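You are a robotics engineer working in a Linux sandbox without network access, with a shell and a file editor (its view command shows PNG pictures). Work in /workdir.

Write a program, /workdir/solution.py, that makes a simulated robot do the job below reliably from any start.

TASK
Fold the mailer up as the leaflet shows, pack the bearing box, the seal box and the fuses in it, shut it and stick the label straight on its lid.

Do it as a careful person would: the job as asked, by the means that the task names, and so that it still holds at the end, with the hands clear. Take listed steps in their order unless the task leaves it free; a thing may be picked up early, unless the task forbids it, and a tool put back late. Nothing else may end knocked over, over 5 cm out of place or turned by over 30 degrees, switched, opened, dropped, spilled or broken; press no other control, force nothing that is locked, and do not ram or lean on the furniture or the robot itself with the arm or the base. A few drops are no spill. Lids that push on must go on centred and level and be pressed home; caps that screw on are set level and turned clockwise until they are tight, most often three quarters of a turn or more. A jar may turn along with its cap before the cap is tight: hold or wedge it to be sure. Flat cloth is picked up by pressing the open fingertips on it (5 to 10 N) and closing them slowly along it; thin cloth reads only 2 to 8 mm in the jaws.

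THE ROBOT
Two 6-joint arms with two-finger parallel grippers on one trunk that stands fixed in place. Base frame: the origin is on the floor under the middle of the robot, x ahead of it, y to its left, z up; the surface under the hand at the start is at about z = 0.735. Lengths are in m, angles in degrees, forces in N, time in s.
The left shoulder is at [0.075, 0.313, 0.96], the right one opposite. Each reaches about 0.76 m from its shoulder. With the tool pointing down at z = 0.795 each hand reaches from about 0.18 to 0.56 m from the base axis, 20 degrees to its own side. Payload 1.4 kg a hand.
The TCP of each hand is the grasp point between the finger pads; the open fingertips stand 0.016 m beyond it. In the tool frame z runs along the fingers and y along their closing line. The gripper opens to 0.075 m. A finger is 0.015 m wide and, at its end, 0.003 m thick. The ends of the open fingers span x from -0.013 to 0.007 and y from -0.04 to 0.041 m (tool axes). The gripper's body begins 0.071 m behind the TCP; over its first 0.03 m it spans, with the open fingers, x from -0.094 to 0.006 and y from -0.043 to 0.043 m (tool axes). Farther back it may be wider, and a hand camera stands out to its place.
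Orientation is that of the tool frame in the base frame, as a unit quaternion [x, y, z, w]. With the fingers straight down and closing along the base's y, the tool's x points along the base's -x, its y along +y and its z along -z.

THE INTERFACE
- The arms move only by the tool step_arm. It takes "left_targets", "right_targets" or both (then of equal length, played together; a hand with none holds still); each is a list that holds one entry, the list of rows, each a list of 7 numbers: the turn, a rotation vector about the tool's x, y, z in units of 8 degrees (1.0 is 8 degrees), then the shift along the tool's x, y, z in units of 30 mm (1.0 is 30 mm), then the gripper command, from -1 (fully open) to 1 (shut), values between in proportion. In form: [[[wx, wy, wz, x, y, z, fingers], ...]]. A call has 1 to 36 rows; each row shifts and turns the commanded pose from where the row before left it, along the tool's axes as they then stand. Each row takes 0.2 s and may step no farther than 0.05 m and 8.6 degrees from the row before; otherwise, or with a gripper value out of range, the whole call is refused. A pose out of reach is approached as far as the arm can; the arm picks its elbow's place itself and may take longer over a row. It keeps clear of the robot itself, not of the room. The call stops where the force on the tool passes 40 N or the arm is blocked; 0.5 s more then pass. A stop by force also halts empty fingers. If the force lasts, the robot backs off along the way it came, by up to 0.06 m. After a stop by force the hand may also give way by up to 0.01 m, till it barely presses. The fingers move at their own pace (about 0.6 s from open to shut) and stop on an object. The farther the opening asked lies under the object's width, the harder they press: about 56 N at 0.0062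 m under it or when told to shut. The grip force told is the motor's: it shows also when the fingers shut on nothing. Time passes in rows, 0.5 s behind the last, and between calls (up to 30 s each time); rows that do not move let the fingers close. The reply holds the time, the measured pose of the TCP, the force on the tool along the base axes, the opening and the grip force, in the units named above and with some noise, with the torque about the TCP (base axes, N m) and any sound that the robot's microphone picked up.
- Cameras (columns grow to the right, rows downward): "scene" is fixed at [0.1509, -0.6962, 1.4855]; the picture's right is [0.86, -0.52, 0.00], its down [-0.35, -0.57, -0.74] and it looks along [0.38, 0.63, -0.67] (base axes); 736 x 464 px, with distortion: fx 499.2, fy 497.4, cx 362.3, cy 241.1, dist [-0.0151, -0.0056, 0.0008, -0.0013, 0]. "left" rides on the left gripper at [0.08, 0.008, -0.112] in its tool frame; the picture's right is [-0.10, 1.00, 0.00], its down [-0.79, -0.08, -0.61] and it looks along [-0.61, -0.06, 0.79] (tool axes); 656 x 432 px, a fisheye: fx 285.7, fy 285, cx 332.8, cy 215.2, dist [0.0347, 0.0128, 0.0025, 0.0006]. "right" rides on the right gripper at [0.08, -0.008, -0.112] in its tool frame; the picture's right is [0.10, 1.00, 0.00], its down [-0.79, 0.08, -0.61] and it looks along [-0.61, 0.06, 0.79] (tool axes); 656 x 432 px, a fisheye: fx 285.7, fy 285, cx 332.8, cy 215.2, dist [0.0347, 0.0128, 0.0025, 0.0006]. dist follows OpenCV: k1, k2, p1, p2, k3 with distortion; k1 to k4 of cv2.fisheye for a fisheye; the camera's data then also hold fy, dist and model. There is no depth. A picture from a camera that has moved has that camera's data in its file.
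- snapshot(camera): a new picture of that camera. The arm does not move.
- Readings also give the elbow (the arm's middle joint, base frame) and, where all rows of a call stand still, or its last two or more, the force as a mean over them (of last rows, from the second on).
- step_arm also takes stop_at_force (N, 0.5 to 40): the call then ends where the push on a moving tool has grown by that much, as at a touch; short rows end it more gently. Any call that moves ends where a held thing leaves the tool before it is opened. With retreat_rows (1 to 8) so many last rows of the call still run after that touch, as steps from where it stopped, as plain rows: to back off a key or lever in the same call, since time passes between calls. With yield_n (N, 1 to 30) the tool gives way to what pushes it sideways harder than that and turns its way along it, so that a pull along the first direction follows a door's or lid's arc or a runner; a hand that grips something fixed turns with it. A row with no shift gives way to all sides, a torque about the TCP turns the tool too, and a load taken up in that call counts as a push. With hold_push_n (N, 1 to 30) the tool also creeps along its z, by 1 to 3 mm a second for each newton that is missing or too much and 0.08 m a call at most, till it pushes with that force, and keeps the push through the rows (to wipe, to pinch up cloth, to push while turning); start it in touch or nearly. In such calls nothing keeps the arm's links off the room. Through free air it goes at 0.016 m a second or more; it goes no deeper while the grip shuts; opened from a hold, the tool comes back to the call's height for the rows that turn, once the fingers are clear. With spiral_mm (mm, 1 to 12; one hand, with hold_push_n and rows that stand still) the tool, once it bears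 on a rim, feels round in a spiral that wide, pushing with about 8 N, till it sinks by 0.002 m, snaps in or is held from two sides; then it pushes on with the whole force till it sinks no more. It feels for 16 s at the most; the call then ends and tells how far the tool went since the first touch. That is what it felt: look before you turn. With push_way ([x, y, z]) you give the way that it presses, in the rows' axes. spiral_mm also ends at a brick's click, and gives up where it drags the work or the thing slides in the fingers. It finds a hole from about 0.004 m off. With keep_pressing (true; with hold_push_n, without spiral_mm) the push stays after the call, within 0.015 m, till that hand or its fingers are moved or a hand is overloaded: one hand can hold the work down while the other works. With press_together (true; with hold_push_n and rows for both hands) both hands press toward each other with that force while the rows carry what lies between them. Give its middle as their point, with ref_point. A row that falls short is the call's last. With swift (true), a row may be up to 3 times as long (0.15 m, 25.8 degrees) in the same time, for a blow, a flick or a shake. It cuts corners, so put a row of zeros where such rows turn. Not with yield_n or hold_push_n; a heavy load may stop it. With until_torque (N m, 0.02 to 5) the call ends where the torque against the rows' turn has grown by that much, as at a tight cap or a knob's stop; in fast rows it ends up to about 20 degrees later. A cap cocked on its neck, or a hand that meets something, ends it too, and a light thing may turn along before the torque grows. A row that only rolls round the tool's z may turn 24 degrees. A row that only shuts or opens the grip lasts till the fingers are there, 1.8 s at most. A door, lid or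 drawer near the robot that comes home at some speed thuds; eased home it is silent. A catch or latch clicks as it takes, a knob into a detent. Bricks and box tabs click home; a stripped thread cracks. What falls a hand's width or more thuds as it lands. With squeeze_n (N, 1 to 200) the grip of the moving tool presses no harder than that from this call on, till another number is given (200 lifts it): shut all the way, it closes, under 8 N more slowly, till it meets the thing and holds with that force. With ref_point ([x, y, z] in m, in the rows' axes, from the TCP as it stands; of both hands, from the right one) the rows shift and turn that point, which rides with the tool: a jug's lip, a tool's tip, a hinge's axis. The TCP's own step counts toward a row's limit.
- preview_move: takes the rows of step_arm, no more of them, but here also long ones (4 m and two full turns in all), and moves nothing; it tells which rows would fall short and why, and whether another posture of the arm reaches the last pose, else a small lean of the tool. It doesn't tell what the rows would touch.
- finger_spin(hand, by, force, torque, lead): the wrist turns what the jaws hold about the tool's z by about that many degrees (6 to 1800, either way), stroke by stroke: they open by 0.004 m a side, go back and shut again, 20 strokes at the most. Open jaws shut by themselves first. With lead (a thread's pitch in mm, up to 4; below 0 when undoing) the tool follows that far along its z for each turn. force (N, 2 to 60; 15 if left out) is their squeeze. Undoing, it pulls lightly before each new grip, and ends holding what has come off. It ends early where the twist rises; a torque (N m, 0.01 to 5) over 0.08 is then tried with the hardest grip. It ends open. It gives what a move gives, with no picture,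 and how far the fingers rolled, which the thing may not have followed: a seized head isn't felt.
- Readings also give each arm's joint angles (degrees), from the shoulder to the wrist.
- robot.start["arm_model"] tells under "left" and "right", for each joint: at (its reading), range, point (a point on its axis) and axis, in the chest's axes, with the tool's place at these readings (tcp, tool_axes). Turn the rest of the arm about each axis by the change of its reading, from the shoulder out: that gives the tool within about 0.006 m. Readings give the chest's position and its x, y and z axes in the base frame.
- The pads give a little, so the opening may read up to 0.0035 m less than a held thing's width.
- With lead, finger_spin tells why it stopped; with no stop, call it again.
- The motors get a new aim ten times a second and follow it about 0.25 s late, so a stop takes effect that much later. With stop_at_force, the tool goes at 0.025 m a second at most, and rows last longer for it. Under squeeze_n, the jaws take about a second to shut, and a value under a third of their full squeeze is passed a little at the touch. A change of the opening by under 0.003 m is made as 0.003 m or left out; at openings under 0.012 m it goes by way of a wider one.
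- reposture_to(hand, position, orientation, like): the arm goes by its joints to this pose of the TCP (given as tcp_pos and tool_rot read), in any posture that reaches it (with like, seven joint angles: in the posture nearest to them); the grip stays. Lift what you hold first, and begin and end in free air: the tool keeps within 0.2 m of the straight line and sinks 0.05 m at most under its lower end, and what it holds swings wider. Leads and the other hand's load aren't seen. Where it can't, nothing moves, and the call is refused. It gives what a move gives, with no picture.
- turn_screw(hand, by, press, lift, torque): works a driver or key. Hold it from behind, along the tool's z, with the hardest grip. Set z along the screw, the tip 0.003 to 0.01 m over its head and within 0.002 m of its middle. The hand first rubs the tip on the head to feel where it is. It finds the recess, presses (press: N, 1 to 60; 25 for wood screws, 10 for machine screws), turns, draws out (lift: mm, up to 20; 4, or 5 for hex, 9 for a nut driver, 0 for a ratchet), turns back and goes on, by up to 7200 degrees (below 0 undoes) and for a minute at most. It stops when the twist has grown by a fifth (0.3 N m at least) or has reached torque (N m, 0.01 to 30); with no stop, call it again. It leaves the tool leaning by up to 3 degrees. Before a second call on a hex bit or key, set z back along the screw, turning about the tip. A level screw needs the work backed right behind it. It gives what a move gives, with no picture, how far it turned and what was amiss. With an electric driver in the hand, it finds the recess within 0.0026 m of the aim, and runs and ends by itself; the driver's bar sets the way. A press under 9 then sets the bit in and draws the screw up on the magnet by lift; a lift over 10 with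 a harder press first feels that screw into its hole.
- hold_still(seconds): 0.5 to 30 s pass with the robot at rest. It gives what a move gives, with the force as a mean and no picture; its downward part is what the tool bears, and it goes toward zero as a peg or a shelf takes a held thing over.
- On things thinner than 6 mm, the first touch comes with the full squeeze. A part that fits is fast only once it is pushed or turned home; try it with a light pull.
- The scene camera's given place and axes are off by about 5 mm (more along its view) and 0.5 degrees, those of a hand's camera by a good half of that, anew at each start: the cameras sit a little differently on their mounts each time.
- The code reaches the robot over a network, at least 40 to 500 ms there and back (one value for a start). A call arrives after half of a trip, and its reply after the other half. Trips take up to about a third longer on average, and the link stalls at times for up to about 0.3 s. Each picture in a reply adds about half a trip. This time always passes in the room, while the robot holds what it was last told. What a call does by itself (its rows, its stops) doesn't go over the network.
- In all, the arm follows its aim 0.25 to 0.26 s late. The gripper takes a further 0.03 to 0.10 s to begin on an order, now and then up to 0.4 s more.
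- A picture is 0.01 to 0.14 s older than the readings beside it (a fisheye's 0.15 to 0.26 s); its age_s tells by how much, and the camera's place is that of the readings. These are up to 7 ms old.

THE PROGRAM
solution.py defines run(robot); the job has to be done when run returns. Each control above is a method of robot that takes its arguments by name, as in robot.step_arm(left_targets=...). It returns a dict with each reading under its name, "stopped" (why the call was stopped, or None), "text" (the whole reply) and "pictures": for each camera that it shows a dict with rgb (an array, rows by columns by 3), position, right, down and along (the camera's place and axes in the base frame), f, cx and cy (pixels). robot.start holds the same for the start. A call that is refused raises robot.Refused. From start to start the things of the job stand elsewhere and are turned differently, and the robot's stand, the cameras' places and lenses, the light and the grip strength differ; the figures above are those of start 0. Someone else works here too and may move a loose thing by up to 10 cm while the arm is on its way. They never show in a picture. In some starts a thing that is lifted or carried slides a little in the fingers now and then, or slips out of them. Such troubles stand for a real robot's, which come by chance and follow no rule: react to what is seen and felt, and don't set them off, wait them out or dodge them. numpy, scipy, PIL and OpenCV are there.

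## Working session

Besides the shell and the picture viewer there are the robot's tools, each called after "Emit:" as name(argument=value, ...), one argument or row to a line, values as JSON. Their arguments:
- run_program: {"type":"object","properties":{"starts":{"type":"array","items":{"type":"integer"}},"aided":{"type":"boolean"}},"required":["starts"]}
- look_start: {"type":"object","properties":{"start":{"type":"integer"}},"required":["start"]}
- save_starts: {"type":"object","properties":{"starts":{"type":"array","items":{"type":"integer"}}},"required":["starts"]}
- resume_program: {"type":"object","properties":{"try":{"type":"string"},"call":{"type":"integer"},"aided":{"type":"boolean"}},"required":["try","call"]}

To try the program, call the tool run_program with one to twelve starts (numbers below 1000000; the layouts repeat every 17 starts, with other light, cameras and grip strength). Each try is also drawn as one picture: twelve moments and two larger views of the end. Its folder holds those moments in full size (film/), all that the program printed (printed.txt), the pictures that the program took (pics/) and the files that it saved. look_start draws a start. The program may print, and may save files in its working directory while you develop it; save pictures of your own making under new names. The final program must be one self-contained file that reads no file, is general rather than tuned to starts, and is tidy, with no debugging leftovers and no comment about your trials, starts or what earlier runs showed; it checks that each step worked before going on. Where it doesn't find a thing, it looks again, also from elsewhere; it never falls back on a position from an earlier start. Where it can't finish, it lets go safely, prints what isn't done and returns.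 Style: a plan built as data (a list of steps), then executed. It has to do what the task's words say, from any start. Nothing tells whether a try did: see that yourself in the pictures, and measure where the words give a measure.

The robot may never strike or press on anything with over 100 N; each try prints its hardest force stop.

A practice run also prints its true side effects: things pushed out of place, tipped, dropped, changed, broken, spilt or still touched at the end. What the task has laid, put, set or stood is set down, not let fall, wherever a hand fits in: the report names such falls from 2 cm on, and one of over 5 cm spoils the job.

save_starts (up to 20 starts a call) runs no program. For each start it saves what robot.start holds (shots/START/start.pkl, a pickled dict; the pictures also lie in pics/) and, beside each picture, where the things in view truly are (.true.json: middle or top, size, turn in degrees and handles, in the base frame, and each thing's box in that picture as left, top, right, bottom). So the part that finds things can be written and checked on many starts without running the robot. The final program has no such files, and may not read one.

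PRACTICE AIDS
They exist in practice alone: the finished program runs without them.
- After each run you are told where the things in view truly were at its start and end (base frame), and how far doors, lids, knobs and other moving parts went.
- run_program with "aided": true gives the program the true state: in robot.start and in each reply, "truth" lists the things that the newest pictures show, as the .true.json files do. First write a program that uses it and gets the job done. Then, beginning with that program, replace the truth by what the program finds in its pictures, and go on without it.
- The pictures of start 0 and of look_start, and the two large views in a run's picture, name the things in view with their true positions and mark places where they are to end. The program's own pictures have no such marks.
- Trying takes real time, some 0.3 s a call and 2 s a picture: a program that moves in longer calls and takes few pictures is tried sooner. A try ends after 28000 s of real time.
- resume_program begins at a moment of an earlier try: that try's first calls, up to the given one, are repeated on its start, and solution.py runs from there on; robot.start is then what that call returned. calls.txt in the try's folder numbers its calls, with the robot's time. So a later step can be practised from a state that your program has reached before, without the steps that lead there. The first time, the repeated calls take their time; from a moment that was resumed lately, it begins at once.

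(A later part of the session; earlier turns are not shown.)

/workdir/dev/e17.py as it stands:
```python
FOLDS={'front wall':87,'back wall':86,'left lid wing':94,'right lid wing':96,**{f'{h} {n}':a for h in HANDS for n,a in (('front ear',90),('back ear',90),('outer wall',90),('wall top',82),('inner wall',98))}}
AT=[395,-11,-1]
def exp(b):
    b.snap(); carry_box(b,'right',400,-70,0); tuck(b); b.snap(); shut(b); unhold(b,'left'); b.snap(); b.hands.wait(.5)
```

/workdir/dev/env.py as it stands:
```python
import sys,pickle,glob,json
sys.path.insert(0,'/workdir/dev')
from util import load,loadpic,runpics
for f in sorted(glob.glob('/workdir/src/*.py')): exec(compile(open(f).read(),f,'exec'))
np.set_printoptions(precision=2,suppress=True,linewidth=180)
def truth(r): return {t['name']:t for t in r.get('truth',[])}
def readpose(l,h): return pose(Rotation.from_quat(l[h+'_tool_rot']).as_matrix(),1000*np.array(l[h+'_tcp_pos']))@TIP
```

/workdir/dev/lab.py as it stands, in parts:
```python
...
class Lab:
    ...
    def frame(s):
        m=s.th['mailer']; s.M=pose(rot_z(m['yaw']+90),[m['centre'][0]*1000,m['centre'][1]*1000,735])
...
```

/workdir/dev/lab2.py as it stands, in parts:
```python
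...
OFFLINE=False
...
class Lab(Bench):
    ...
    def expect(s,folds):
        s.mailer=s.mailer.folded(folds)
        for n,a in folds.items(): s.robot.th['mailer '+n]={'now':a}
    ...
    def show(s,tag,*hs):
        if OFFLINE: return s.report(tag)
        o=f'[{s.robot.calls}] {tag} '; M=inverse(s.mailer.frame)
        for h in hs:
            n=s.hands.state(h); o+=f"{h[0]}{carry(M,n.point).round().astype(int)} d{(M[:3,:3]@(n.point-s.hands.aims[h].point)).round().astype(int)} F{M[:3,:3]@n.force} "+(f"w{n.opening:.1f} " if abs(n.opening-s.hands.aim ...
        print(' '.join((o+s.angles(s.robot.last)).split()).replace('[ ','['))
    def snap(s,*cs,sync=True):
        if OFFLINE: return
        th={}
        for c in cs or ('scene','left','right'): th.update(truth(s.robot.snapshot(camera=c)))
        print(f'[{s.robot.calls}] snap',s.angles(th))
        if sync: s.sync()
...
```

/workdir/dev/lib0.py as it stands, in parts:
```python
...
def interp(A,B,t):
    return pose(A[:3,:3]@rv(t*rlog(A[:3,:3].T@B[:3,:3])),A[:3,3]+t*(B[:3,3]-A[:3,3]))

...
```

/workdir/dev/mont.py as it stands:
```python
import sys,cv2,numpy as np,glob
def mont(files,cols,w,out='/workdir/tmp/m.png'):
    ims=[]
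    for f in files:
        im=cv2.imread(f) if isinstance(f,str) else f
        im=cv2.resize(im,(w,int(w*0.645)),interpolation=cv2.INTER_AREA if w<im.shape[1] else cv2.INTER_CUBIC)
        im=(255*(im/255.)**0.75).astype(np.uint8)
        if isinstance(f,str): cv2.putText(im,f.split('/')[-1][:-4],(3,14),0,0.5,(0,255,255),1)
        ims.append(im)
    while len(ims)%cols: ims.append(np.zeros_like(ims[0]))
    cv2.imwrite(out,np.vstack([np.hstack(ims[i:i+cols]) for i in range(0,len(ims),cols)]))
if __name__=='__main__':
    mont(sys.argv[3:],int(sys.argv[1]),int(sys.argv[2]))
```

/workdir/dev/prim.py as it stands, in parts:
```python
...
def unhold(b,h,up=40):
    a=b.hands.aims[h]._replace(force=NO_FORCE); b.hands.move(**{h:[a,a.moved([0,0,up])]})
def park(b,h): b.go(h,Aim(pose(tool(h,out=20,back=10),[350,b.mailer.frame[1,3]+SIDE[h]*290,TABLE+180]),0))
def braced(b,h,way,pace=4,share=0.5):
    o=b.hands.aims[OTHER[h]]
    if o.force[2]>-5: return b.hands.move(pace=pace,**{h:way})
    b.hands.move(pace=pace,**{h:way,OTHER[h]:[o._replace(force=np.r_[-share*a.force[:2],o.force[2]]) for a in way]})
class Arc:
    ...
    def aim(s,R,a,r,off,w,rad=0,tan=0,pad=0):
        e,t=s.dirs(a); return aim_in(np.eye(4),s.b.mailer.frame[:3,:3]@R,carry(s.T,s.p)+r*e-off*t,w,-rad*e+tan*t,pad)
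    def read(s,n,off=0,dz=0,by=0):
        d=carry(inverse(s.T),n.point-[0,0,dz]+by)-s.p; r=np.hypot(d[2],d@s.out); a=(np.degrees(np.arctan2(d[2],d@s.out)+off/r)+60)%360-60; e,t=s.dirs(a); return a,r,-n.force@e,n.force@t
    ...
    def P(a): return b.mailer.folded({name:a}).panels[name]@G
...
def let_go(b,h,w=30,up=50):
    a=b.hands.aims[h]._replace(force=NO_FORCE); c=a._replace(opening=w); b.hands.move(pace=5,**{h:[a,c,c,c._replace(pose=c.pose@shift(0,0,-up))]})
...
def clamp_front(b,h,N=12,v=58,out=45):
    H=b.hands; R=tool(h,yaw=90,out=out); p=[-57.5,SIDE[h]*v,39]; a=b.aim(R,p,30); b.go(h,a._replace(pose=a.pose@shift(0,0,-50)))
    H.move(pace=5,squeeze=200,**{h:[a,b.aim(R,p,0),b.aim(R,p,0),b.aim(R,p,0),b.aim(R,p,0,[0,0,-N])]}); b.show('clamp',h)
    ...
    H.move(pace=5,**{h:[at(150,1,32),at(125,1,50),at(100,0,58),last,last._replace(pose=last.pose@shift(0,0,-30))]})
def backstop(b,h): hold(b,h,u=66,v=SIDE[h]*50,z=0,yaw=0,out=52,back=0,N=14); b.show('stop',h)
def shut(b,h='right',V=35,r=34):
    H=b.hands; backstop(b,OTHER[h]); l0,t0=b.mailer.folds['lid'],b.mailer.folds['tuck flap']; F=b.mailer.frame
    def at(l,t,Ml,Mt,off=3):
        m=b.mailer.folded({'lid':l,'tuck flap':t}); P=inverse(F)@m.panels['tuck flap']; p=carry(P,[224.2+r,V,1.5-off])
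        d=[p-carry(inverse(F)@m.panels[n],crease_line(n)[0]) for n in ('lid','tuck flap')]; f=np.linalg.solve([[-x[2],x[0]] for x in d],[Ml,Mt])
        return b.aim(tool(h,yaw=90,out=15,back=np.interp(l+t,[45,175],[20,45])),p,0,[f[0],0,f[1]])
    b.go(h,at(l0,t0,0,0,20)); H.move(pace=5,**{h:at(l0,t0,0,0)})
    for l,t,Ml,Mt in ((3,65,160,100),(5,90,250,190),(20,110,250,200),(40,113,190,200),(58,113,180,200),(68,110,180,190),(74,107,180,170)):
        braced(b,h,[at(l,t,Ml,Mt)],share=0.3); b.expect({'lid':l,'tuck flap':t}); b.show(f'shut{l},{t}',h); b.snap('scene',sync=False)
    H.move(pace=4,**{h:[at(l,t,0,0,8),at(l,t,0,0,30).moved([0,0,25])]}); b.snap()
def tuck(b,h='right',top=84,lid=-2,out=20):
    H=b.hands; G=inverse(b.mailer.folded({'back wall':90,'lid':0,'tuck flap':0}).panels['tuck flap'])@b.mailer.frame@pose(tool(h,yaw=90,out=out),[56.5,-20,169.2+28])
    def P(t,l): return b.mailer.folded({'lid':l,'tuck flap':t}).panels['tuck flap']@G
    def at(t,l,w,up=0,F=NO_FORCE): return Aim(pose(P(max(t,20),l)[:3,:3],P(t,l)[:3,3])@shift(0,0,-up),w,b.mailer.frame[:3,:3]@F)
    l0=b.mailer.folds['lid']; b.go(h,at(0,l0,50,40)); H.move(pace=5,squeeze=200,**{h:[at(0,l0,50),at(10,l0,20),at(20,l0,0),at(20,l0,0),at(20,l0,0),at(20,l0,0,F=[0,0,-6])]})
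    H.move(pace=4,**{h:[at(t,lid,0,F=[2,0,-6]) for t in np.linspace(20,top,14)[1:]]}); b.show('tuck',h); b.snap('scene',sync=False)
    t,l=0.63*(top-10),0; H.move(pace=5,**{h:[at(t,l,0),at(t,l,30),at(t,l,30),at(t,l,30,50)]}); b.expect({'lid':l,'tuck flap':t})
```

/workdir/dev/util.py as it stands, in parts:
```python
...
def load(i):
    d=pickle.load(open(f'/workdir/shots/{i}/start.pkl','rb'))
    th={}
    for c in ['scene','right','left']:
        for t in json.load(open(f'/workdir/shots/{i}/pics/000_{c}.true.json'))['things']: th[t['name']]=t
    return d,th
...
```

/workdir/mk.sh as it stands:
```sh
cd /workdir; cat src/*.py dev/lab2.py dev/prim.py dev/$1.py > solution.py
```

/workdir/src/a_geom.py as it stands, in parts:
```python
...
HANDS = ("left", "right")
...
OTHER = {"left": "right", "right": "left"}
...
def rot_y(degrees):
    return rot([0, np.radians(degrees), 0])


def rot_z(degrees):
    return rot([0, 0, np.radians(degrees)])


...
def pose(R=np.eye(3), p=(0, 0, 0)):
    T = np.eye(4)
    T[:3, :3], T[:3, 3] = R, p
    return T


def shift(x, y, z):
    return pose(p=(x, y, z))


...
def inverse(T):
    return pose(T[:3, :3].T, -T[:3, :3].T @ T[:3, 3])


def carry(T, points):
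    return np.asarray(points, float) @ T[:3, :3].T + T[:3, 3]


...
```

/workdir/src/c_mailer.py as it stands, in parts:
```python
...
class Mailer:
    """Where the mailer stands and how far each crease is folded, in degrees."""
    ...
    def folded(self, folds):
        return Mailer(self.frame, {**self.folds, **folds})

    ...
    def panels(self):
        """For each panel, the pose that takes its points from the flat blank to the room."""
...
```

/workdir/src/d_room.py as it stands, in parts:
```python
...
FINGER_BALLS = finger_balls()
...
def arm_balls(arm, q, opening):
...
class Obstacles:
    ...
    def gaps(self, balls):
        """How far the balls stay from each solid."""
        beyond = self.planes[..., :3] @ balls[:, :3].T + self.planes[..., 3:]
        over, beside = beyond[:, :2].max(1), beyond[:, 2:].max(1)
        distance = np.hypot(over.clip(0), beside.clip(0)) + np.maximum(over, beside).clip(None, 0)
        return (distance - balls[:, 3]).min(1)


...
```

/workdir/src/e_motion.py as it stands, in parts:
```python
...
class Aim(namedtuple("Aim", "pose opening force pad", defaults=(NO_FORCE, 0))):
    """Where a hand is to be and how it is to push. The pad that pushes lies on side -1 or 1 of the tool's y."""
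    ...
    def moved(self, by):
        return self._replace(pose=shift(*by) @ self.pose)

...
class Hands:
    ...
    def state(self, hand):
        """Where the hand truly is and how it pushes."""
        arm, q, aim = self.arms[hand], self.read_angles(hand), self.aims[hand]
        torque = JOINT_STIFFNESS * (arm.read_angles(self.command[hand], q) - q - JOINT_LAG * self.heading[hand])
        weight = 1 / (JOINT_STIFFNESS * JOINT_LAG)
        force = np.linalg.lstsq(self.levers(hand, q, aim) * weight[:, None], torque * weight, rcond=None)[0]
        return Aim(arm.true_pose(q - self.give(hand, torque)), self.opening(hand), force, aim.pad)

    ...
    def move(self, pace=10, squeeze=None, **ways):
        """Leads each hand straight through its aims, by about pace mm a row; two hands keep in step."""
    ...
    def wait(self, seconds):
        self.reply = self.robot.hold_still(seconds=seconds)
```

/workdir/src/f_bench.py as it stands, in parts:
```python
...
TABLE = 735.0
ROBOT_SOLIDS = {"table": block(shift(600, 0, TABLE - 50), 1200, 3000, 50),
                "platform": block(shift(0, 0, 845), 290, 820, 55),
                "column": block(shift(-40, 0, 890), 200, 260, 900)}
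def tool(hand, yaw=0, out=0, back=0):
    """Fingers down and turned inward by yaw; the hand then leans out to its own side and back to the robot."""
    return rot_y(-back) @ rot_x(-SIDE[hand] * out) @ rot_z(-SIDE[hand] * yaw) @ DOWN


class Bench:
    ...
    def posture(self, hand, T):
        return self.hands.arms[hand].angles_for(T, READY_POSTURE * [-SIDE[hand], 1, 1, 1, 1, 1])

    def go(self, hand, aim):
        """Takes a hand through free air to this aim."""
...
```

```bash
cd /workdir
cat > dev/chk.py <<'EOF'
exec(open('/workdir/dev/env.py').read()); exec(open('/workdir/dev/lab2.py').read()); exec(open('/workdir/dev/prim.py').read()); OFFLINE=True
class Fake:
    Refused=Exception
    def __init__(s):
        s.start,th=load(0); s.start['truth']=[th['mailer']]
b=Lab(Fake()); H=b.hands
BOX={'front wall':89,'back wall':90,**{f'{h} {n}':a for h in HANDS for n,a in (('front ear',90),('back ear',90),('outer wall',90),('wall top',82),('inner wall',98))}}
def margin(h,T,w=0):
    a=H.arms[h]; q,miss=b.posture(h,T); lo=a.limits[:,0].copy(); lo[2]=np.radians(18); m=np.degrees(np.minimum(q-lo,a.limits[:,1]-q))
    g=Obstacles(ROBOT_SOLIDS).gaps(arm_balls(a,q,w)[2*len(FINGER_BALLS):])
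    return (-miss if miss>1 else m.min()),m.argmin()+1,g.min(),q
EOF
cat > tmp/s1.py <<'EOF'
exec(open('/workdir/dev/chk.py').read())
print(np.degrees(H.arms['right'].limits))
h='right'
for x,y,psi in ((400,-70,0),(400,0,0),(450,-70,0),(450,0,0),(400,0,-25),(400,0,25),(430,0,25),(400,-70,-25),(400,-70,25)):
  for out in (20,35,50,65):
    b.mailer=Mailer(pose(rot_z(psi),[x,y,TABLE]),BOX)
    G=inverse(b.mailer.panels['tuck flap'])@b.mailer.frame@pose(tool(h,yaw=90,out=out),[56.5,-30,169.2+28])
    o=''
    for t in (0,20,35,60,80,90,100,110):
        m,j,g,q=margin(h,b.mailer.folded({'tuck flap':t}).panels['tuck flap']@G); o+=f' {t}:'+(f'{m:.0f}J{j}' if m<8 else 'ok')+(f'g{g:.0f}' if g<15 else '')
    print(x,y,psi,out,o)
EOF
python3 tmp/s1.py
```

```text
[[-148.  173.]
 [ -88.  118.]
 [   2.  175.]
 [ -88.   88.]
 [   2.  178.]
 [-118.  118.]]
400 -70 0 20  0:ok 20:ok 35:ok 60:ok 80:ok 90:-97J4g-3 100:-298J4g-36 110:-506J3g-66
400 -70 0 35  0:ok 20:ok 35:ok 60:ok 80:4J4 90:-151J4g-11 100:-324J3g-38 110:-720J2g-60
400 -70 0 50  0:ok 20:ok 35:ok 60:ok 80:-9J4 90:-153J4g2 100:-306J3g-35 110:-471J3g-61
400 -70 0 65  0:ok 20:ok 35:ok 60:ok 80:-3J4 90:-101J4 100:-218J4g4 110:-344J3g-42
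400 0 0 20  0:7J4 20:ok 35:ok 60:ok 80:ok 90:-28J4g13 100:-155J4g-1 110:-375J4g-65
400 0 0 35  0:ok 20:ok 35:ok 60:ok 80:ok 90:-70J4g14 100:-218J4g-18 110:-407J3g-48
400 0 0 50  0:ok 20:ok 35:ok 60:ok 80:6J4 90:-91J4 100:-232J4g-13 110:-385J3g-44
400 0 0 65  0:ok 20:ok 35:ok 60:ok 80:4J4 90:-73J4 100:-165J4 110:-279J4g-8
450 -70 0 20  0:-45J4 20:ok 35:ok 60:ok 80:ok 90:-49J4 100:-195J4g10 110:-411J3g-47
450 -70 0 35  0:ok 20:ok 35:ok 60:ok 80:ok 90:-78J4 100:-239J4g1 110:-417J3g-48
450 -70 0 50  0:ok 20:ok 35:ok 60:ok 80:ok 90:-72J4 100:-201J4 110:-376J3g-41
450 -70 0 65  0:ok 20:ok 35:ok 60:ok 80:ok 90:-38J4 100:-122J4 110:-216J4g3
450 0 0 20  0:-151J4 20:ok 35:ok 60:ok 80:ok 90:3J4 100:-104J4 110:-240J4g-34
450 0 0 35  0:ok 20:ok 35:ok 60:ok 80:ok 90:-25J4 100:-138J4 110:-303J4g-32
450 0 0 50  0:ok 20:ok 35:ok 60:ok 80:ok 90:-34J4 100:-133J4 110:-262J4g-13
450 0 0 65  0:ok 20:ok 35:ok 60:ok 80:ok 90:-18J4 100:-86J4 110:-157J4
400 0 -25 20  0:ok 20:ok 35:ok 60:ok 80:okg15 90:okg15 100:-104J4g10 110:-204J4g-35
400 0 -25 35  0:ok 20:ok 35:ok 60:ok 80:ok 90:-13J4g2 100:-124J4g-5 110:-267J4g-36
400 0 -25 50  0:ok 20:ok 35:ok 60:ok 80:ok 90:-61J4g-3 100:-173J4g-21 110:-356J3g-44
400 0 -25 65  0:ok 20:ok 35:ok 60:ok 80:-22J4 90:-108J4g-3 100:-215J4g-30 110:-336J3g-40
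400 0 25 20  0:-131J4 20:ok 35:ok 60:ok 80:ok 90:-63J4 100:-228J4g-4 110:-427J3g-47
400 0 25 35  0:-55J4 20:ok 35:ok 60:ok 80:ok 90:-61J4 100:-213J4 110:-410J3g-44
400 0 25 50  0:-62J4 20:ok 35:ok 60:ok 80:ok 90:-32J4 100:-149J4 110:-309J4g-31
400 0 25 65  0:-87J4 20:ok 35:ok 60:ok 80:ok 90:2J4 100:-101J4 110:-212J4g-11
430 0 25 20  0:-156J4 20:ok 35:ok 60:ok 80:ok 90:-33J4 100:-170J4 110:-402J4g-46
430 0 25 35  0:-107J4 20:ok 35:ok 60:ok 80:ok 90:-28J4 100:-154J4 110:-349J4g-23
430 0 25 50  0:-167J4 20:ok 35:ok 60:ok 80:ok 90:-4J4 100:-107J4 110:-231J4g-13
430 0 25 65  0:-171J4 20:ok 35:ok 60:ok 80:ok 90:8J4 100:-74J4 110:-176J4g11
400 -70 -25 20  0:ok 20:ok 35:ok 60:ok 80:ok 90:-20J4g8 100:-165J4g-6 110:-351J4g-42
400 -70 -25 35  0:ok 20:ok 35:ok 60:ok 80:ok 90:-76J4g-10 100:-234J4g-44 110:-441J3g-62
400 -70 -25 50  0:ok 20:ok 35:ok 60:ok 80:-18J4g15 90:-150J4g-23 100:-296J3g-37 110:-548J3g-63
400 -70 -25 65  0:ok 20:ok 35:ok 60:ok 80:-77J4g9 90:-201J3g-16 100:-297J3g-36 110:-453J3g-62
400 -70 25 20  0:-65J4 20:ok 35:ok 60:ok 80:ok 90:-128J4g13 100:-328J3g-36 110:-547J3g-67
400 -70 25 35  0:-76J4 20:ok 35:ok 60:ok 80:ok 90:-99J4 100:-306J4g-33 110:-465J3g-56
400 -70 25 50  0:-129J4 20:ok 35:ok 60:ok 80:ok 90:-51J4 100:-208J4g4 110:-406J3g-45
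400 -70 25 65  0:-138J4 20:-46J6 35:-61J6 60:-67J6 80:3J6 90:-18J4 100:-228J4g-23 110:-444J4g-32
```

```bash
cd /workdir && python3 - <<'EOF'
p=open('dev/prim.py').read()
p=p[:p.index("def shut(")]
p+='''def tuck(b,h='right',top=108,tilt=27,out=30):
    H=b.hands; o=OTHER[h]; clamp_front(b,o,N=4,v=45,out=40); F=b.mailer.frame; K=inverse(F)@H.aims[o].pose; b.expect({'back wall':90,'lid':0,'tuck flap':0})
    G=inverse(b.mailer.panels['tuck flap'])@F@pose(tool(h,yaw=90,out=out),[56.5,-15,169.2+28])
    def box(a): return F@shift(58,0,0)@pose(rot_y(a))@shift(-58,0,0)
    def at(t,a,w,up=0,f=0): return Aim(Mailer(box(a),{**b.mailer.folds,'tuck flap':t}).panels['tuck flap']@G@shift(0,0,-up),w,box(a)[:3,:3]@[1.8*f,0,-3*f])
    def keep(a,f=0): return Aim(box(a)@K,0,box(a)[:3,:3]@[-1.8*f,0,0])
    b.go(h,at(0,0,50,45)); H.move(pace=5,squeeze=200,**{h:[at(0,0,50)]+[at(0,0,0)]*3})
    T=np.linspace(0,top,19)[1:]; tilts=np.interp(T,[40,top-10],[0,tilt])
    H.move(pace=5,**{h:[at(t,a,0,f=min(t/10,1)) for t,a in zip(T,tilts)],o:[keep(a,min(t/10,1)) for t,a in zip(T,tilts)]}); b.show('tuck',h,o); b.snap('scene',sync=False)
    rest=0.6*(top-10); S=np.linspace(1,0,8)[1:]
    H.move(pace=6,**{h:[at(rest+s*(top-rest),s*tilt,0,f=s) for s in S]+[at(rest,0,30)]*2+[at(rest,0,30,45)],o:[keep(s*tilt,s) for s in S]}); b.expect({'tuck flap':rest}); let_go(b,o)
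def shut(b,h='right',V=25):
    H=b.hands; backstop(b,OTHER[h]); t0=b.mailer.folds['tuck flap']; F=b.mailer.frame
    def at(l,t,back,w,Ft,Fl,r=40,off=3):
        m=b.mailer.folded({'back wall':90,'lid':l,'tuck flap':t}); P=inverse(F)@m.panels['tuck flap']; L=inverse(F)@m.panels['lid']; R=tool(h,yaw=90,out=10,back=back)
        return b.aim(R,carry(P,[224.2+r,V,1.5-off]),w,Ft*P[:3,2]+Fl*L[:3,2],-np.sign(R[0,1]))
    b.go(h,at(0,t0,22,60,0,0,44,25)); H.move(pace=5,**{h:at(0,t0,22,60,0,0,44)})
    for row in ((5,85,22,58,2.5,0,43),(4,105,22,52,4.4,0),(12,112,22,40,5,1),(30,113,28,39,5,2.2),(48,113,40,42,5,2.4),(62,113,42,45,5,2.6),(70,111,42,47,4.8,2.6),(77,106,42,50,4.2,2.8)):
        braced(b,h,[at(*row)],share=0.3); b.expect({'lid':row[0],'tuck flap':row[1]}); b.show(f'shut{row[:2]}',h); b.snap('scene',sync=False)
    a=at(74,100,42,66,0,0,30,14); H.move(pace=4,**{h:[a,a._replace(pose=a.pose@shift(0,0,-30)).moved([0,0,25])]}); b.snap()
def press_lid(b,h='right'):
    H=b.hands; R=tool(h,back=10); b.go(h,b.aim(R,[-38,0,125],50))
    H.move(pace=4,**{h:[b.aim(R,[-40,0,90],50,[0,0,-2]),b.aim(R,[-42,0,61],50,[0,0,-5])]}); b.show('press',h); b.snap('scene',sync=False)
    H.move(pace=4,**{h:[b.aim(R,[-42,0,58],50,[0,0,-9])]}); b.show('press',h); b.snap('scene',sync=False)
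    H.move(pace=6,**{h:[b.aim(R,[-42,0,62],50),b.aim(R,[-42,0,130],50)]}); b.snap()
'''
open('dev/prim.py','w').write(p)
EOF
sed -i "s/unhold(b,'left'); b.snap();/unhold(b,'left',0); park(b,'left'); press_lid(b);/" dev/e17.py; sed -i 's/hold(b,h,u=66,v=SIDE\[h\]\*50,z=0,yaw=0,out=52/hold(b,h,u=64,v=SIDE[h]*45,z=0,yaw=0,out=54/' dev/prim.py; python3 dev/dry.py e17 && sh mk.sh e17
```

```text
clamp r:fw=2
clamp l:fw=1 r:fw=2 r:rfe=4 r:row=2 r:rwt=-0 r:riw=1
tuck arms=-33 cmd=-35 l:fw=1 l:l=-5 l:tf=-12 l:llw=-11 r:l=-9 r:tf=-10 r:J4=2
stop arms=-33 cmd=-36 l:table=8 l:fw=1 l:bw=2 l:l=-2 l:tf=-10 l:lbe=3 l:llw=-11 l:low=2 l:lwt=5 l:liw=5 r:l=-8 r:tf=-10 r:rlw=9
shut(5, 85) l:bw=2 l:l=5 l:lbe=3 l:llw=5 l:low=2 l:lwt=6 l:liw=6
shut(4, 105) l:bw=2 l:l=4 l:lbe=3 l:llw=5 l:low=2 l:lwt=6 l:liw=6 r:tf=9
shut(12, 112) l:bw=2 l:l=4 l:lbe=3 l:llw=5 l:low=2 l:lwt=6 l:liw=6
shut(30, 113) l:bw=2 l:l=4 l:lbe=3 l:llw=4 l:low=2 l:lwt=6 l:liw=6
shut(48, 113) l:bw=2 l:l=4 l:lbe=3 l:llw=3 l:low=2 l:lwt=6 l:liw=6 r:l=6 r:tf=4
shut(62, 113) l:bw=2 l:l=5 l:lbe=3 l:llw=6 l:low=2 l:lwt=6 l:liw=6 r:l=-5 r:tf=-5
shut(70, 111) l:bw=2 l:l=5 l:lbe=3 l:llw=8 l:low=2 l:lwt=6 l:liw=6 r:l=2 r:tf=6
shut(77, 106) l:bw=2 l:l=5 l:lbe=3 l:llw=9 l:low=2 l:lwt=6 l:liw=6 r:fw=5 r:l=6
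press l:bw=2 l:l=5 l:lbe=3 l:llw=9 l:low=2 l:lwt=6 l:liw=6 r:fw=7 r:l=2 r:tf=5
press r:l=-1 r:tf=2
time 114.2
```

```bash
cd /workdir && sed -i 's/tilt=27,out=30/tilt=29,out=50/; s/clamp_front(b,o,N=4,v=45,out=40)/clamp_front(b,o,N=4,v=52,out=45)/; s/\[56.5,-15,169.2+28\]/[56.5,-40,169.2+28]/' dev/prim.py; python3 dev/dry.py e17 | head -4 && sh mk.sh e17
```

```text
clamp r:fw=2
clamp l:fw=-1 l:lfe=10 l:lwt=6 l:liw=6 r:fw=2 r:rfe=4 r:row=2 r:rwt=-0 r:riw=1
tuck l:fw=-1 l:l=-9 l:tf=-12 l:lfe=10 l:llw=-12 l:lwt=6 l:liw=6 r:l=-8 r:tf=-12 r:rlw=-12 r:J4=7
stop l:table=8 l:fw=-1 l:bw=2 l:l=-6 l:tf=-12 l:lfe=10 l:lbe=3 l:llw=-11 l:low=2 l:lwt=5 l:liw=5 r:l=-9 r:tf=-9 r:rlw=-12
```

Emit:
resume_program(
  try="042_start0",
  call=217,
  aided=true,
)

```text
start 0: the program ran to its end; ended at 670 s after 51 calls; force stops 0; side effects: none; picture: runs/044_start0/film.png
truly, at the start (base frame, m): mailer middle [0.364, -0.08, 0.736], turned -92.0 degrees; bearing box middle [0.63, 0.273, 0.753], turned 65.0 degrees; mailer inside top [0.368, -0.08, 0.738], turned -92.0 degrees; seal box middle [0.562, 0.324, 0.758], turned 54.0 degrees; fuses middle [0.493, 0.375, 0.755], turned 64.0 degrees; label middle [0.409, -0.417, 0.81], turned -79.0 degrees; mailer front wall middle [0.279, -0.077, 0.736], turned to 0.0 degrees (shut 90.0, open 0.0); mailer right front ear middle [0.276, -0.192, 0.736], turned to -0.0 degrees (shut 90.0, open 0.0); mailer right outer wall middle [0.36, -0.202, 0.736], turned to -0.0 degrees (shut 90.0, open 0.0); mailer right wall top middle [0.358, -0.235, 0.736], turned to 0.0 degrees (shut 90.0, open 0.0); mailer back wall middle [0.449, -0.083, 0.736], turned to -0.0 degrees (shut 90.0, open 0.0); mailer right inner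 wall middle [0.357, -0.267, 0.736], turned to 0.0 degrees (shut 90.0, open 0.0); mailer right back ear middle [0.444, -0.198, 0.736], turned to 0.0 degrees (shut 90.0, open 0.0); mailer left front ear middle [0.283, 0.038, 0.736], turned to -0.0 degrees (shut 90.0, open 0.0); mailer left outer wall middle [0.368, 0.042, 0.736], turned to -0.0 degrees (shut 90.0, open 0.0); mailer left wall top middle [0.369, 0.075, 0.736], turned to 0.0 degrees (shut 90.0, open 0.0)
truly, at the end (base frame, m): mailer middle [0.359, -0.071, 0.736], turned -85.0 degrees; bearing box middle [0.63, 0.273, 0.753], turned 65.0 degrees; mailer inside top [0.363, -0.071, 0.738], turned -85.0 degrees; seal box middle [0.562, 0.324, 0.758], turned 54.0 degrees; fuses middle [0.493, 0.375, 0.755], turned 64.0 degrees; label middle [0.409, -0.417, 0.81], turned -79.0 degrees; mailer tuck flap middle [0.334, -0.073, 0.884], turned to 70.5 degrees (shut 90.0, open 0.0); mailer lid middle [0.386, -0.069, 0.842], turned to 29.5 degrees (shut 90.0, open 0.0); mailer left lid wing middle [0.361, 0.01, 0.832], turned to 93.4 degrees (shut 90.0, open 0.0); mailer left wall top middle [0.352, 0.019, 0.795], turned to 81.0 degrees (shut 90.0, open 0.0); mailer right lid wing middle [0.374, -0.15, 0.832], turned to 95.3 degrees (shut 90.0, open 0.0); mailer front wall middle [0.303, -0.076, 0.765], turned to 90.3 degrees (shut 90.0, open 0.0); mailer left inner wall middle [0.352, 0.015, 0.767], turned to 98.2 degrees (shut 90.0, open 0.0); mailer left outer wall middle [0.352, 0.022, 0.766], turned to 89.6 degrees (shut 90.0, open 0.0); mailer right wall top middle [0.367, -0.161, 0.795], turned to 80.6 degrees (shut 90.0, open 0.0); mailer back wall middle [0.415, -0.066, 0.766], turned to 91.2 degrees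 (shut 90.0, open 0.0)
truly, parts that move: mailer front wall turns from 90 (shut) to 0 (open) degrees: 0 at the start, 0 to 90.4 on the way, 90.3 at the end; mailer right front ear turns from 90 (shut) to 0 (open) degrees: -0 at the start, -0 to -0 on the way, -0 at the end; mailer right outer wall turns from 90 (shut) to 0 (open) degrees: -0 at the start, -0 to 89.6 on the way, 89.6 at the end; mailer right wall top turns from 90 (shut) to 0 (open) degrees: 0 at the start, 0 to 80.6 on the way, 80.6 at the end; mailer back wall turns from 90 (shut) to 0 (open) degrees: -0 at the start, -0 to 91.3 on the way, 91.2 at the end; mailer right inner wall turns from 90 (shut) to 0 (open) degrees: 0 at the start, 0 to 98.7 on the way, 98.6 at the end; mailer right back ear turns from 90 (shut) to 0 (open) degrees: 0 at the start, 0 to 89.5 on the way, 89.5 at the end; mailer left front ear turns from 90 (shut) to 0 (open) degrees: -0 at the start, -0 to 89.5 on the way, 89.5 at the end
[3] snap bw=89 fw=90 llw=94 lwt=81 riw=99 rlw=96 row=90 rwt=80
[5] clamp r[-55 -39 43] d[3 1 4] F[0.2 1.1 -2.9] w2.5 liw=98 low=90
[10] snap lfe=90 M[-2  1  1] 0 t0
[12] clamp l[-54 53 39] d[4 1 0] F[-0.3 -0.7 -4.6] w2.5 lbe=90 M[2 0 2] 0 t0
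[15] tuck r[106 -36 156] d[-6 4 2] F[4.3 1.5 -4.5] w2.2 l[-21 56 94] d[3 4 4] F[-1.9 -2.6 -2.3] w2.5 l=16 tf=98 M[9 3 31] 1 t32
[16] snap  M[ 9  3 31] 1 t32
[21] snap l=2 tf=53 M[3 0 1] 0 t0
[24] stop l[68 46 -1] d[4 1 -1] F[-0.4 -0.2 -13.5]
[27] shut(5, 85) r[6 26 176] d[2 1 4] F[-0.1 -0.2 -2.7] w56.9 l=9 tf=74
[28] snap rbe=90
[29] shut(4, 105) r[11 26 163] d[1 1 4] F[1.3 -0.3 -3.7] l=7 tf=98
[30] snap 
[31] shut(12, 112) r[8 26 154] d[9 1 7] F[0.8 -0.1 -4.4] l=10 tf=110
[32] snap 
[33] shut(30, 113) r[-12 27 135] d[13 2 11] F[1.3 0.3 -6. ] bw=91 l=20 tf=116
[34] snap 
[35] shut(48, 113) r[-29 26 108] d[12 1 12] F[0.4 -0.1 -2.7] w43.2 l=37 M[3 0 1] 0 t0
[36] snap  M[3 0 1] 0 t0
[37] shut(62, 113) r[-35 26 87] d[12 1 15] F[2.4 0.4 -3.8] w46.1 l=46 tf=119 M[4 0 1] 0 t0
[38] snap  M[4 0 1] 0 t0
[39] shut(70, 111) r[-36 27 74] d[13 2 17] F[3.7 0.6 -5.2] l=53 tf=121 M[4 0 1] 1 t0
[40] snap  M[4 0 1] 1 t0
[41] shut(77, 106) r[-37 28 63] d[14 3 19] F[3.6 0.7 -6.4] l=57 tf=118 M[4 0 1] 1 t0
[42] snap  M[4 0 1] 1 t0
[46] snap l=30 tf=70 M[-42  -2   1] 5 t0
TROUBLE the right hand finds no way to its aim
[48] stop l[17 290 184] d[1 1 4] F[0.6 -1.3 -3.2] r[-41 26 112] d[1 1 4] F[-0.2 -0.1 0.1]
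[51] snap
```

```bash
cd /workdir && python3 - <<'EOF'
p=open('dev/prim.py').read()
p=p[:p.index("def shut(")]
p+='''def shut(b,h='right',V=25):
    H=b.hands; backstop(b,OTHER[h]); t0=b.mailer.folds['tuck flap']; F=b.mailer.frame; extra=np.zeros(3)
    def frames(l,t): m=b.mailer.folded({'back wall':91,'lid':l,'tuck flap':t}); return shift(3,0,0)@inverse(F)@m.panels['lid'],shift(3,0,0)@inverse(F)@m.panels['tuck flap']
    def at(l,t,back,w,Ft,Fl,r,off=3):
        L,P=frames(l,t); R=tool(h,yaw=90,out=10,back=back)
        return b.aim(R,carry(P,[224.2+r,V,1.5-off]),w,Ft*P[:3,2]+Fl*L[:3,2],-np.sign(R[0,1]))
    def on_lid(l,back,w,Fl,a=22,off=3):
        L,P=frames(l,90); R=tool(h,yaw=90,out=10,back=back)
        return b.aim(R,carry(L,[224.2-a,V,1.5-off]),w,Fl*L[:3,2],np.sign(R[0,1]))
    b.go(h,at(0,t0,22,60,0,0,44,25)); H.move(pace=5,**{h:at(0,t0,22,60,0,0,44)})
    for row in ((6,85,22,56,2.8,0,42),(6,105,22,48,4.4,0,38),(14,112,22,37,5.5,2,37),(30,114,28,36,6,3.5,37),(46,114,40,36,6,3.8,35),(58,114,48,36,6.5,3.8,34),(66,112,48,36,6.5,3.8,31),(69,108,48,36,6.5,3.8,30)):
        a=at(*row); R=F[:3,:3]@frames(*row[:2])[0][:3,:3]
        braced(b,h,[a._replace(force=a.force+R@extra)],share=0.3); extra+=0.8*(R.T@(H.state(h).force-a.force)-extra)*[0.5,0,1]
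        b.expect({'lid':row[0],'tuck flap':row[1]}); b.show(f'shut{row[:2]}',h); b.snap('scene',sync=False)
    for row in ((74,42,44,5),(82,32,48,6),(90,25,48,7),(91,25,48,11)):
        braced(b,h,[on_lid(*row)],share=0); b.show(f'lid{row[0]}',h); b.snap('scene',sync=False)
    H.move(pace=4,**{h:[on_lid(90,25,48,0),on_lid(90,25,60,0,22,60)]}); b.expect({'lid':90,'tuck flap':90}); b.snap()
'''
open('dev/prim.py','w').write(p)
EOF
grep -n "" runs/044_start0/calls.txt | sed -n '236,242p'
cat > dev/e18.py <<'EOF'
FOLDS={'front wall':90,'back wall':90,'left lid wing':94,'right lid wing':96,'tuck flap':53,**{f'{h} {n}':a for h in HANDS for n,a in (('front ear',90),('back ear',90),('outer wall',90),('wall top',82),('inner wall',98))}}
AT=[400,-70,0]
def exp(b):
    b.snap(); shut(b); unhold(b,'left',0); park(b,'left'); b.hands.wait(10); b.snap()
EOF
python3 dev/dry.py e18 && sh mk.sh e18
```

```text
236:236 619.0 s snapshot
237:237 619.4 s snapshot
238:238 619.6 s snapshot
239:239 627.7 s step_arm
240:240 628.6 s step_arm
241:241 631.5 s step_arm
242:242 636.7 s step_arm
stop l:table=8 l:bw=2 l:l=2 l:lbe=3 l:llw=3 l:low=2 l:lwt=5 l:liw=5 l:J4=3
shut(6, 85) l:bw=2 l:l=5 l:lbe=3 l:llw=5 l:low=2 l:lwt=6 l:liw=6
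shut(6, 105) l:bw=2 l:l=4 l:lbe=3 l:llw=4 l:low=2 l:lwt=6 l:liw=6 r:tf=8
shut(14, 112) l:bw=2 l:l=4 l:lbe=3 l:llw=4 l:low=2 l:lwt=6 l:liw=6
shut(30, 114) l:bw=2 l:l=4 l:lbe=3 l:llw=3 l:low=2 l:lwt=6 l:liw=6
shut(46, 114) l:bw=2 l:l=4 l:lbe=3 l:llw=3 l:low=2 l:lwt=6 l:liw=6 r:l=6 r:tf=5
shut(58, 114) l:bw=2 l:l=5 l:lbe=3 l:llw=6 l:low=2 l:lwt=6 l:liw=6 r:l=2 r:tf=1
shut(66, 112) l:bw=2 l:l=5 l:lbe=3 l:llw=8 l:low=2 l:lwt=6 l:liw=6 r:l=-2 r:tf=-1
shut(69, 108) l:bw=2 l:l=5 l:lbe=3 l:llw=8 l:low=2 l:lwt=6 l:liw=6 r:l=7 r:tf=9
lid74 l:bw=2 l:l=5 l:lbe=3 l:llw=8 l:low=2 l:lwt=6 l:liw=6 r:l=7 r:tf=8
lid82 l:bw=2 l:l=5 l:lbe=3 l:llw=8 l:low=2 l:lwt=6 l:liw=6 r:l=-2 r:tf=3
lid90 l:bw=2 l:l=5 l:lbe=3 l:llw=8 l:low=2 l:lwt=6 l:liw=6 r:l=-6 r:tf=0
lid91 l:bw=2 l:l=5 l:lbe=3 l:llw=8 l:low=2 l:lwt=6 l:liw=6 r:l=-7 r:tf=-1
time 47.2
```

Emit:
resume_program(
  try="044_start0",
  call=238,
  aided=true,
)

```text
start 0: the program ran to its end; ended at 688 s after 42 calls; force stops 0; side effects: none; picture: runs/045_start0/film.png
truly, at the start (base frame, m): mailer middle [0.364, -0.08, 0.736], turned -92.0 degrees; bearing box middle [0.63, 0.273, 0.753], turned 65.0 degrees; mailer inside top [0.368, -0.08, 0.738], turned -92.0 degrees; seal box middle [0.562, 0.324, 0.758], turned 54.0 degrees; fuses middle [0.493, 0.375, 0.755], turned 64.0 degrees; label middle [0.409, -0.417, 0.81], turned -79.0 degrees; mailer front wall middle [0.279, -0.077, 0.736], turned to 0.0 degrees (shut 90.0, open 0.0); mailer right front ear middle [0.276, -0.192, 0.736], turned to -0.0 degrees (shut 90.0, open 0.0); mailer right outer wall middle [0.36, -0.202, 0.736], turned to -0.0 degrees (shut 90.0, open 0.0); mailer right wall top middle [0.358, -0.235, 0.736], turned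 to 0.0 degrees (shut 90.0, open 0.0); mailer back wall middle [0.449, -0.083, 0.736], turned to -0.0 degrees (shut 90.0, open 0.0); mailer right inner wall middle [0.357, -0.267, 0.736], turned to 0.0 degrees (shut 90.0, open 0.0); mailer right back ear middle [0.444, -0.198, 0.736], turned to 0.0 degrees (shut 90.0, open 0.0); mailer left front ear middle [0.283, 0.038, 0.736], turned to -0.0 degrees (shut 90.0, open 0.0); mailer left outer wall middle [0.368, 0.042, 0.736], turned to -0.0 degrees (shut 90.0, open 0.0); mailer left wall top middle [0.369, 0.075, 0.736], turned to 0.0 degrees (shut 90.0, open 0.0)
truly, at the end (base frame, m): mailer middle [0.387, -0.069, 0.736], turned -86.0 degrees; bearing box middle [0.63, 0.273, 0.753], turned 65.0 degrees; seal box middle [0.562, 0.324, 0.758], turned 54.0 degrees; fuses middle [0.493, 0.375, 0.755], turned 64.0 degrees; label middle [0.409, -0.417, 0.81], turned -79.0 degrees; mailer tuck flap middle [0.336, -0.072, 0.807], turned to 101.5 degrees (shut 90.0, open 0.0); mailer lid middle [0.391, -0.069, 0.814], turned to 68.8 degrees (shut 90.0, open 0.0); mailer front wall middle [0.33, -0.072, 0.765], turned to 88.2 degrees (shut 90.0, open 0.0); mailer left lid wing middle [0.378, 0.011, 0.794], turned to 93.4 degrees (shut 90.0, open 0.0); mailer left wall top middle [0.382, 0.021, 0.795], turned to 81.0 degrees (shut 90.0, open 0.0); mailer left inner wall middle [0.382, 0.017, 0.767], turned to 98.2 degrees (shut 90.0, open 0.0); mailer left outer wall middle [0.381, 0.024, 0.766], turned to 89.6 degrees (shut 90.0, open 0.0); mailer right lid wing middle [0.388, -0.149, 0.794], turned to 95.3 degrees (shut 90.0, open 0.0); mailer right wall top middle [0.393, -0.159, 0.795], turned to 80.6 degrees (shut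 90.0, open 0.0); mailer back wall middle [0.443, -0.065, 0.766], turned to 90.7 degrees (shut 90.0, open 0.0); mailer right front ear middle [0.36, -0.161, 0.765], turned to 89.5 degrees (shut 90.0, open 0.0)
truly, parts that move: mailer front wall turns from 90 (shut) to 0 (open) degrees: 0 at the start, 0 to 90.4 on the way, 88.2 at the end; mailer right front ear turns from 90 (shut) to 0 (open) degrees: -0 at the start, -0 to 89.5 on the way, 89.5 at the end; mailer right outer wall turns from 90 (shut) to 0 (open) degrees: -0 at the start, -0 to 89.6 on the way, 89.6 at the end; mailer right wall top turns from 90 (shut) to 0 (open) degrees: 0 at the start, 0 to 80.6 on the way, 80.6 at the end; mailer back wall turns from 90 (shut) to 0 (open) degrees: -0 at the start, -0 to 91.3 on the way, 90.7 at the end; mailer right inner wall turns from 90 (shut) to 0 (open) degrees: 0 at the start, 0 to 98.7 on the way, 98.6 at the end; mailer right back ear turns from 90 (shut) to 0 (open) degrees: 0 at the start, 0 to 89.5 on the way, 89.5 at the end; mailer left front ear turns from 90 (shut) to 0 (open) degrees: -0 at the start, -0 to 89.5 on the way, 89.5 at the end
[3] snap fw=90 lfe=90 liw=98 llw=94 low=90 lwt=81 l=2 rlw=95 rwt=81 tf=53
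[6] stop l[62 46 0] d[-2 1 0] F[0.4 -0.3 -12.8] bw=90 M[-3 0 1] 1 t0
[9] shut(6, 85) r[1 24 169] d[-2 -1 -1] F[-1.1 -0.2 0.1] w57.2 l=12 tf=80 M[-3 0 1] 1 t0
[10] snap rbe=90 riw=99 M[-3  0  1] 1 t0
[11] shut(6, 105) r[9 24 160] d[0 -1 3] F[0.1 -0.1 -1.5] w46.8 l=9 tf=104 M[-3 0 1] 1 t0
[12] snap  M[-3  0  1] 1 t0
[13] shut(14, 112) r[-3 24 148] d[-1 -1 2] F[-0.7 -0.1 -1.8] w35.6 bw=91 l=17 tf=114 M[-3 0 1] 1 t0
[14] snap  M[-3  0  1] 1 t0
[15] shut(30, 114) r[-27 23 125] d[-5 -2 0] F[-0.3 -0.1 -2.6] l=30 M[-3 0 1] 1 t0
[16] snap  M[-3  0  1] 1 t0
[17] shut(46, 114) r[-40 23 100] d[-4 -2 -2] F[0.3 -0.1 -2. ] l=45 M[-2 0 1] 1 t0
[18] snap  M[-2  0  1] 1 t0
[19] shut(58, 114) r[-44 22 82] d[-1 -3 0] F[0.7 -0.1 -1.4] l=56 tf=115 M[-1 0 1] 1 t0
[20] snap  M[-1  0  1] 1 t0
[21] shut(66, 112) r[-47 23 74] d[-1 -2 3] F[2.6 0.2 -3.9] l=61 M[-1 -1 1] 1 t0
[22] snap  M[-1 -1  1] 1 t0
[23] shut(69, 108) r[-53 22 63] d[-4 -3 -4] F[2. -0.2 -3.7] l=69 tf=107 M[-1 -1 1] 1 t0
[24] snap  M[-1 -1  1] 2 t0
[25] lid74 r[-24 23 91] d[2 -2 6] F[0.1 0.4 -8.5] w42.8 tf=104 M[-1 -1 1] 2 t0
[26] snap  M[-1 -1  1] 2 t0
[27] lid82 r[-18 24 90] d[10 -1 17] F[-0.7 0.8 -9.5] fw=88 tf=102 M[-1 -1 2] 2 t0
[28] snap  M[-1 -1  2] 2 t0
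[29] lid90 r[-15 24 86] d[14 -1 25] F[1.4 1.4 -13.1] M[-1 -1 2] 2 t0
[30] snap  M[-1 -1  2] 2 t0
[31] lid91 r[-14 22 86] d[16 -3 26] F[1.6 1.6 -16.6] M[-1 -1 2] 2 t0
[32] snap  M[-1 -1  2] 2 t0
[36] snap rfe=90 row=90 M[-14   0   1] 4 t0
[42] snap
```

```bash
cd /workdir && ls runs/045_start0/pics | grep png | tail -12; python3 dev/mont.py 2 800 runs/045_start0/pics/27[0]_scene.png runs/045_start0/pics/274_right.png runs/045_start0/pics/273_left.png runs/045_start0/pics/279_left.png
```

```text
316_scene.png
318_scene.png
320_scene.png
322_scene.png
324_scene.png
326_scene.png
328_scene.png
329_left.png
330_right.png
334_scene.png
335_left.png
336_right.png[ WARN:0@0.009] global loadsave.cpp:275 findDecoder imread_('runs/045_start0/pics/27[0]_scene.png'): can't open/read file: check file path/integrity
Traceback (most recent call last):
  File "/workdir/dev/mont.py", line 13, in <module>
    mont(sys.argv[3:],int(sys.argv[1]),int(sys.argv[2]))
    ~~~~^^^^^^^^^^^^^^^^^^^^^^^^^^^^^^^^^^^^^^^^^^^^^^^^
  File "/workdir/dev/mont.py", line 6, in mont
    im=cv2.resize(im,(w,int(w*0.645)),interpolation=cv2.INTER_AREA if w<im.shape[1] else cv2.INTER_CUBIC)
                                                                        ^^^^^^^^
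AttributeError: 'NoneType' object has no attribute 'shape'
```

View /workdir/tmp/m.png

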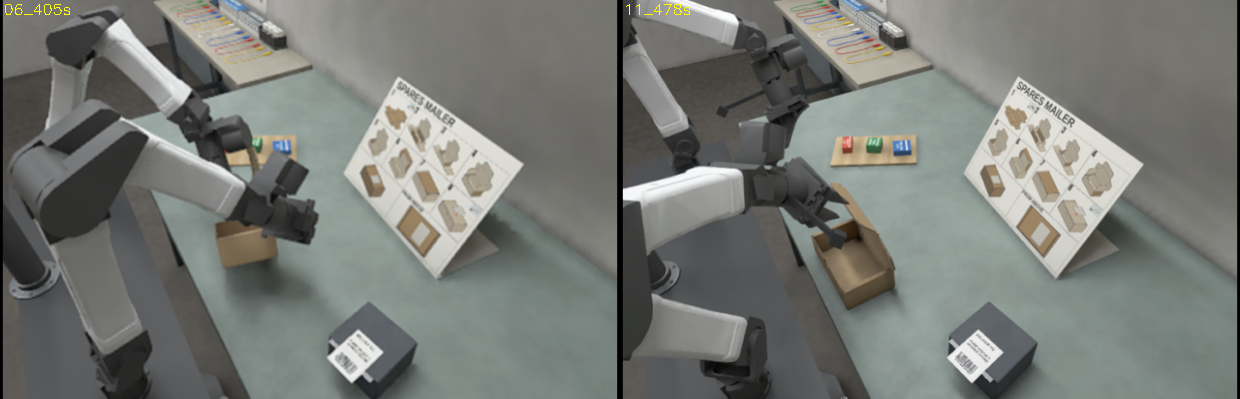

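```bash
cd /workdir && P=runs/045_start0/pics; python3 - <<'EOF'
import cv2,numpy as np
P='runs/045_start0/pics/'
a=cv2.imread(P+'334_scene.png')[220:380,170:400]; b=cv2.imread(P+'330_right.png')[110:400,120:537]; c=cv2.imread(P+'335_left.png'); d=cv2.imread(P+'326_scene.png')[220:380,170:400]
r=lambda x:cv2.resize(x,(760,528),interpolation=cv2.INTER_CUBIC)
cv2.imwrite('tmp/m.png',np.vstack([np.hstack([r(a),r(b)]),np.hstack([r(c),r(d)])]))
EOF
```

```text
(no output)
```

View /workdir/tmp/m.png

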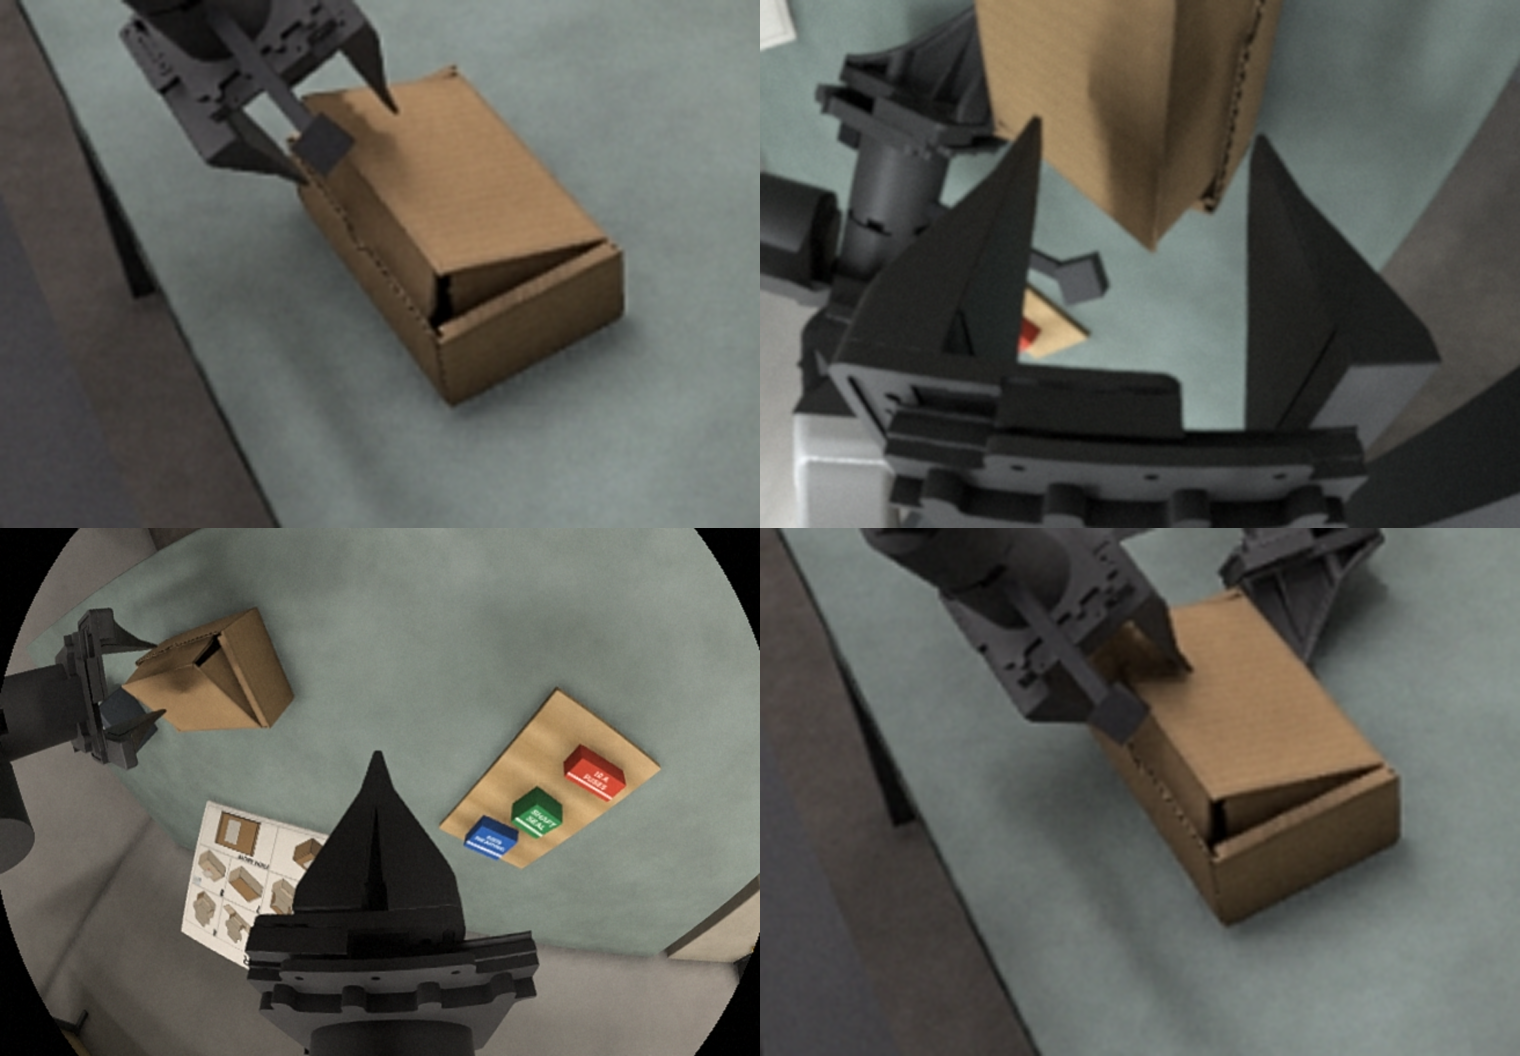

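```bash
cd /workdir && sed -i 's/for row in ((74,42,44,5),(82,32,48,6),(90,25,48,7),(91,25,48,11)):/for row in ((69,25,66,2),(80,15,66,5),(90,12,66,6),(91,12,66,11)):/; s/on_lid(90,25,48,0),on_lid(90,25,60,0,22,60)/on_lid(90,12,66,0),on_lid(90,12,66,0,22,60)/' dev/prim.py; sh mk.sh e18
```

```text
(no output)
```

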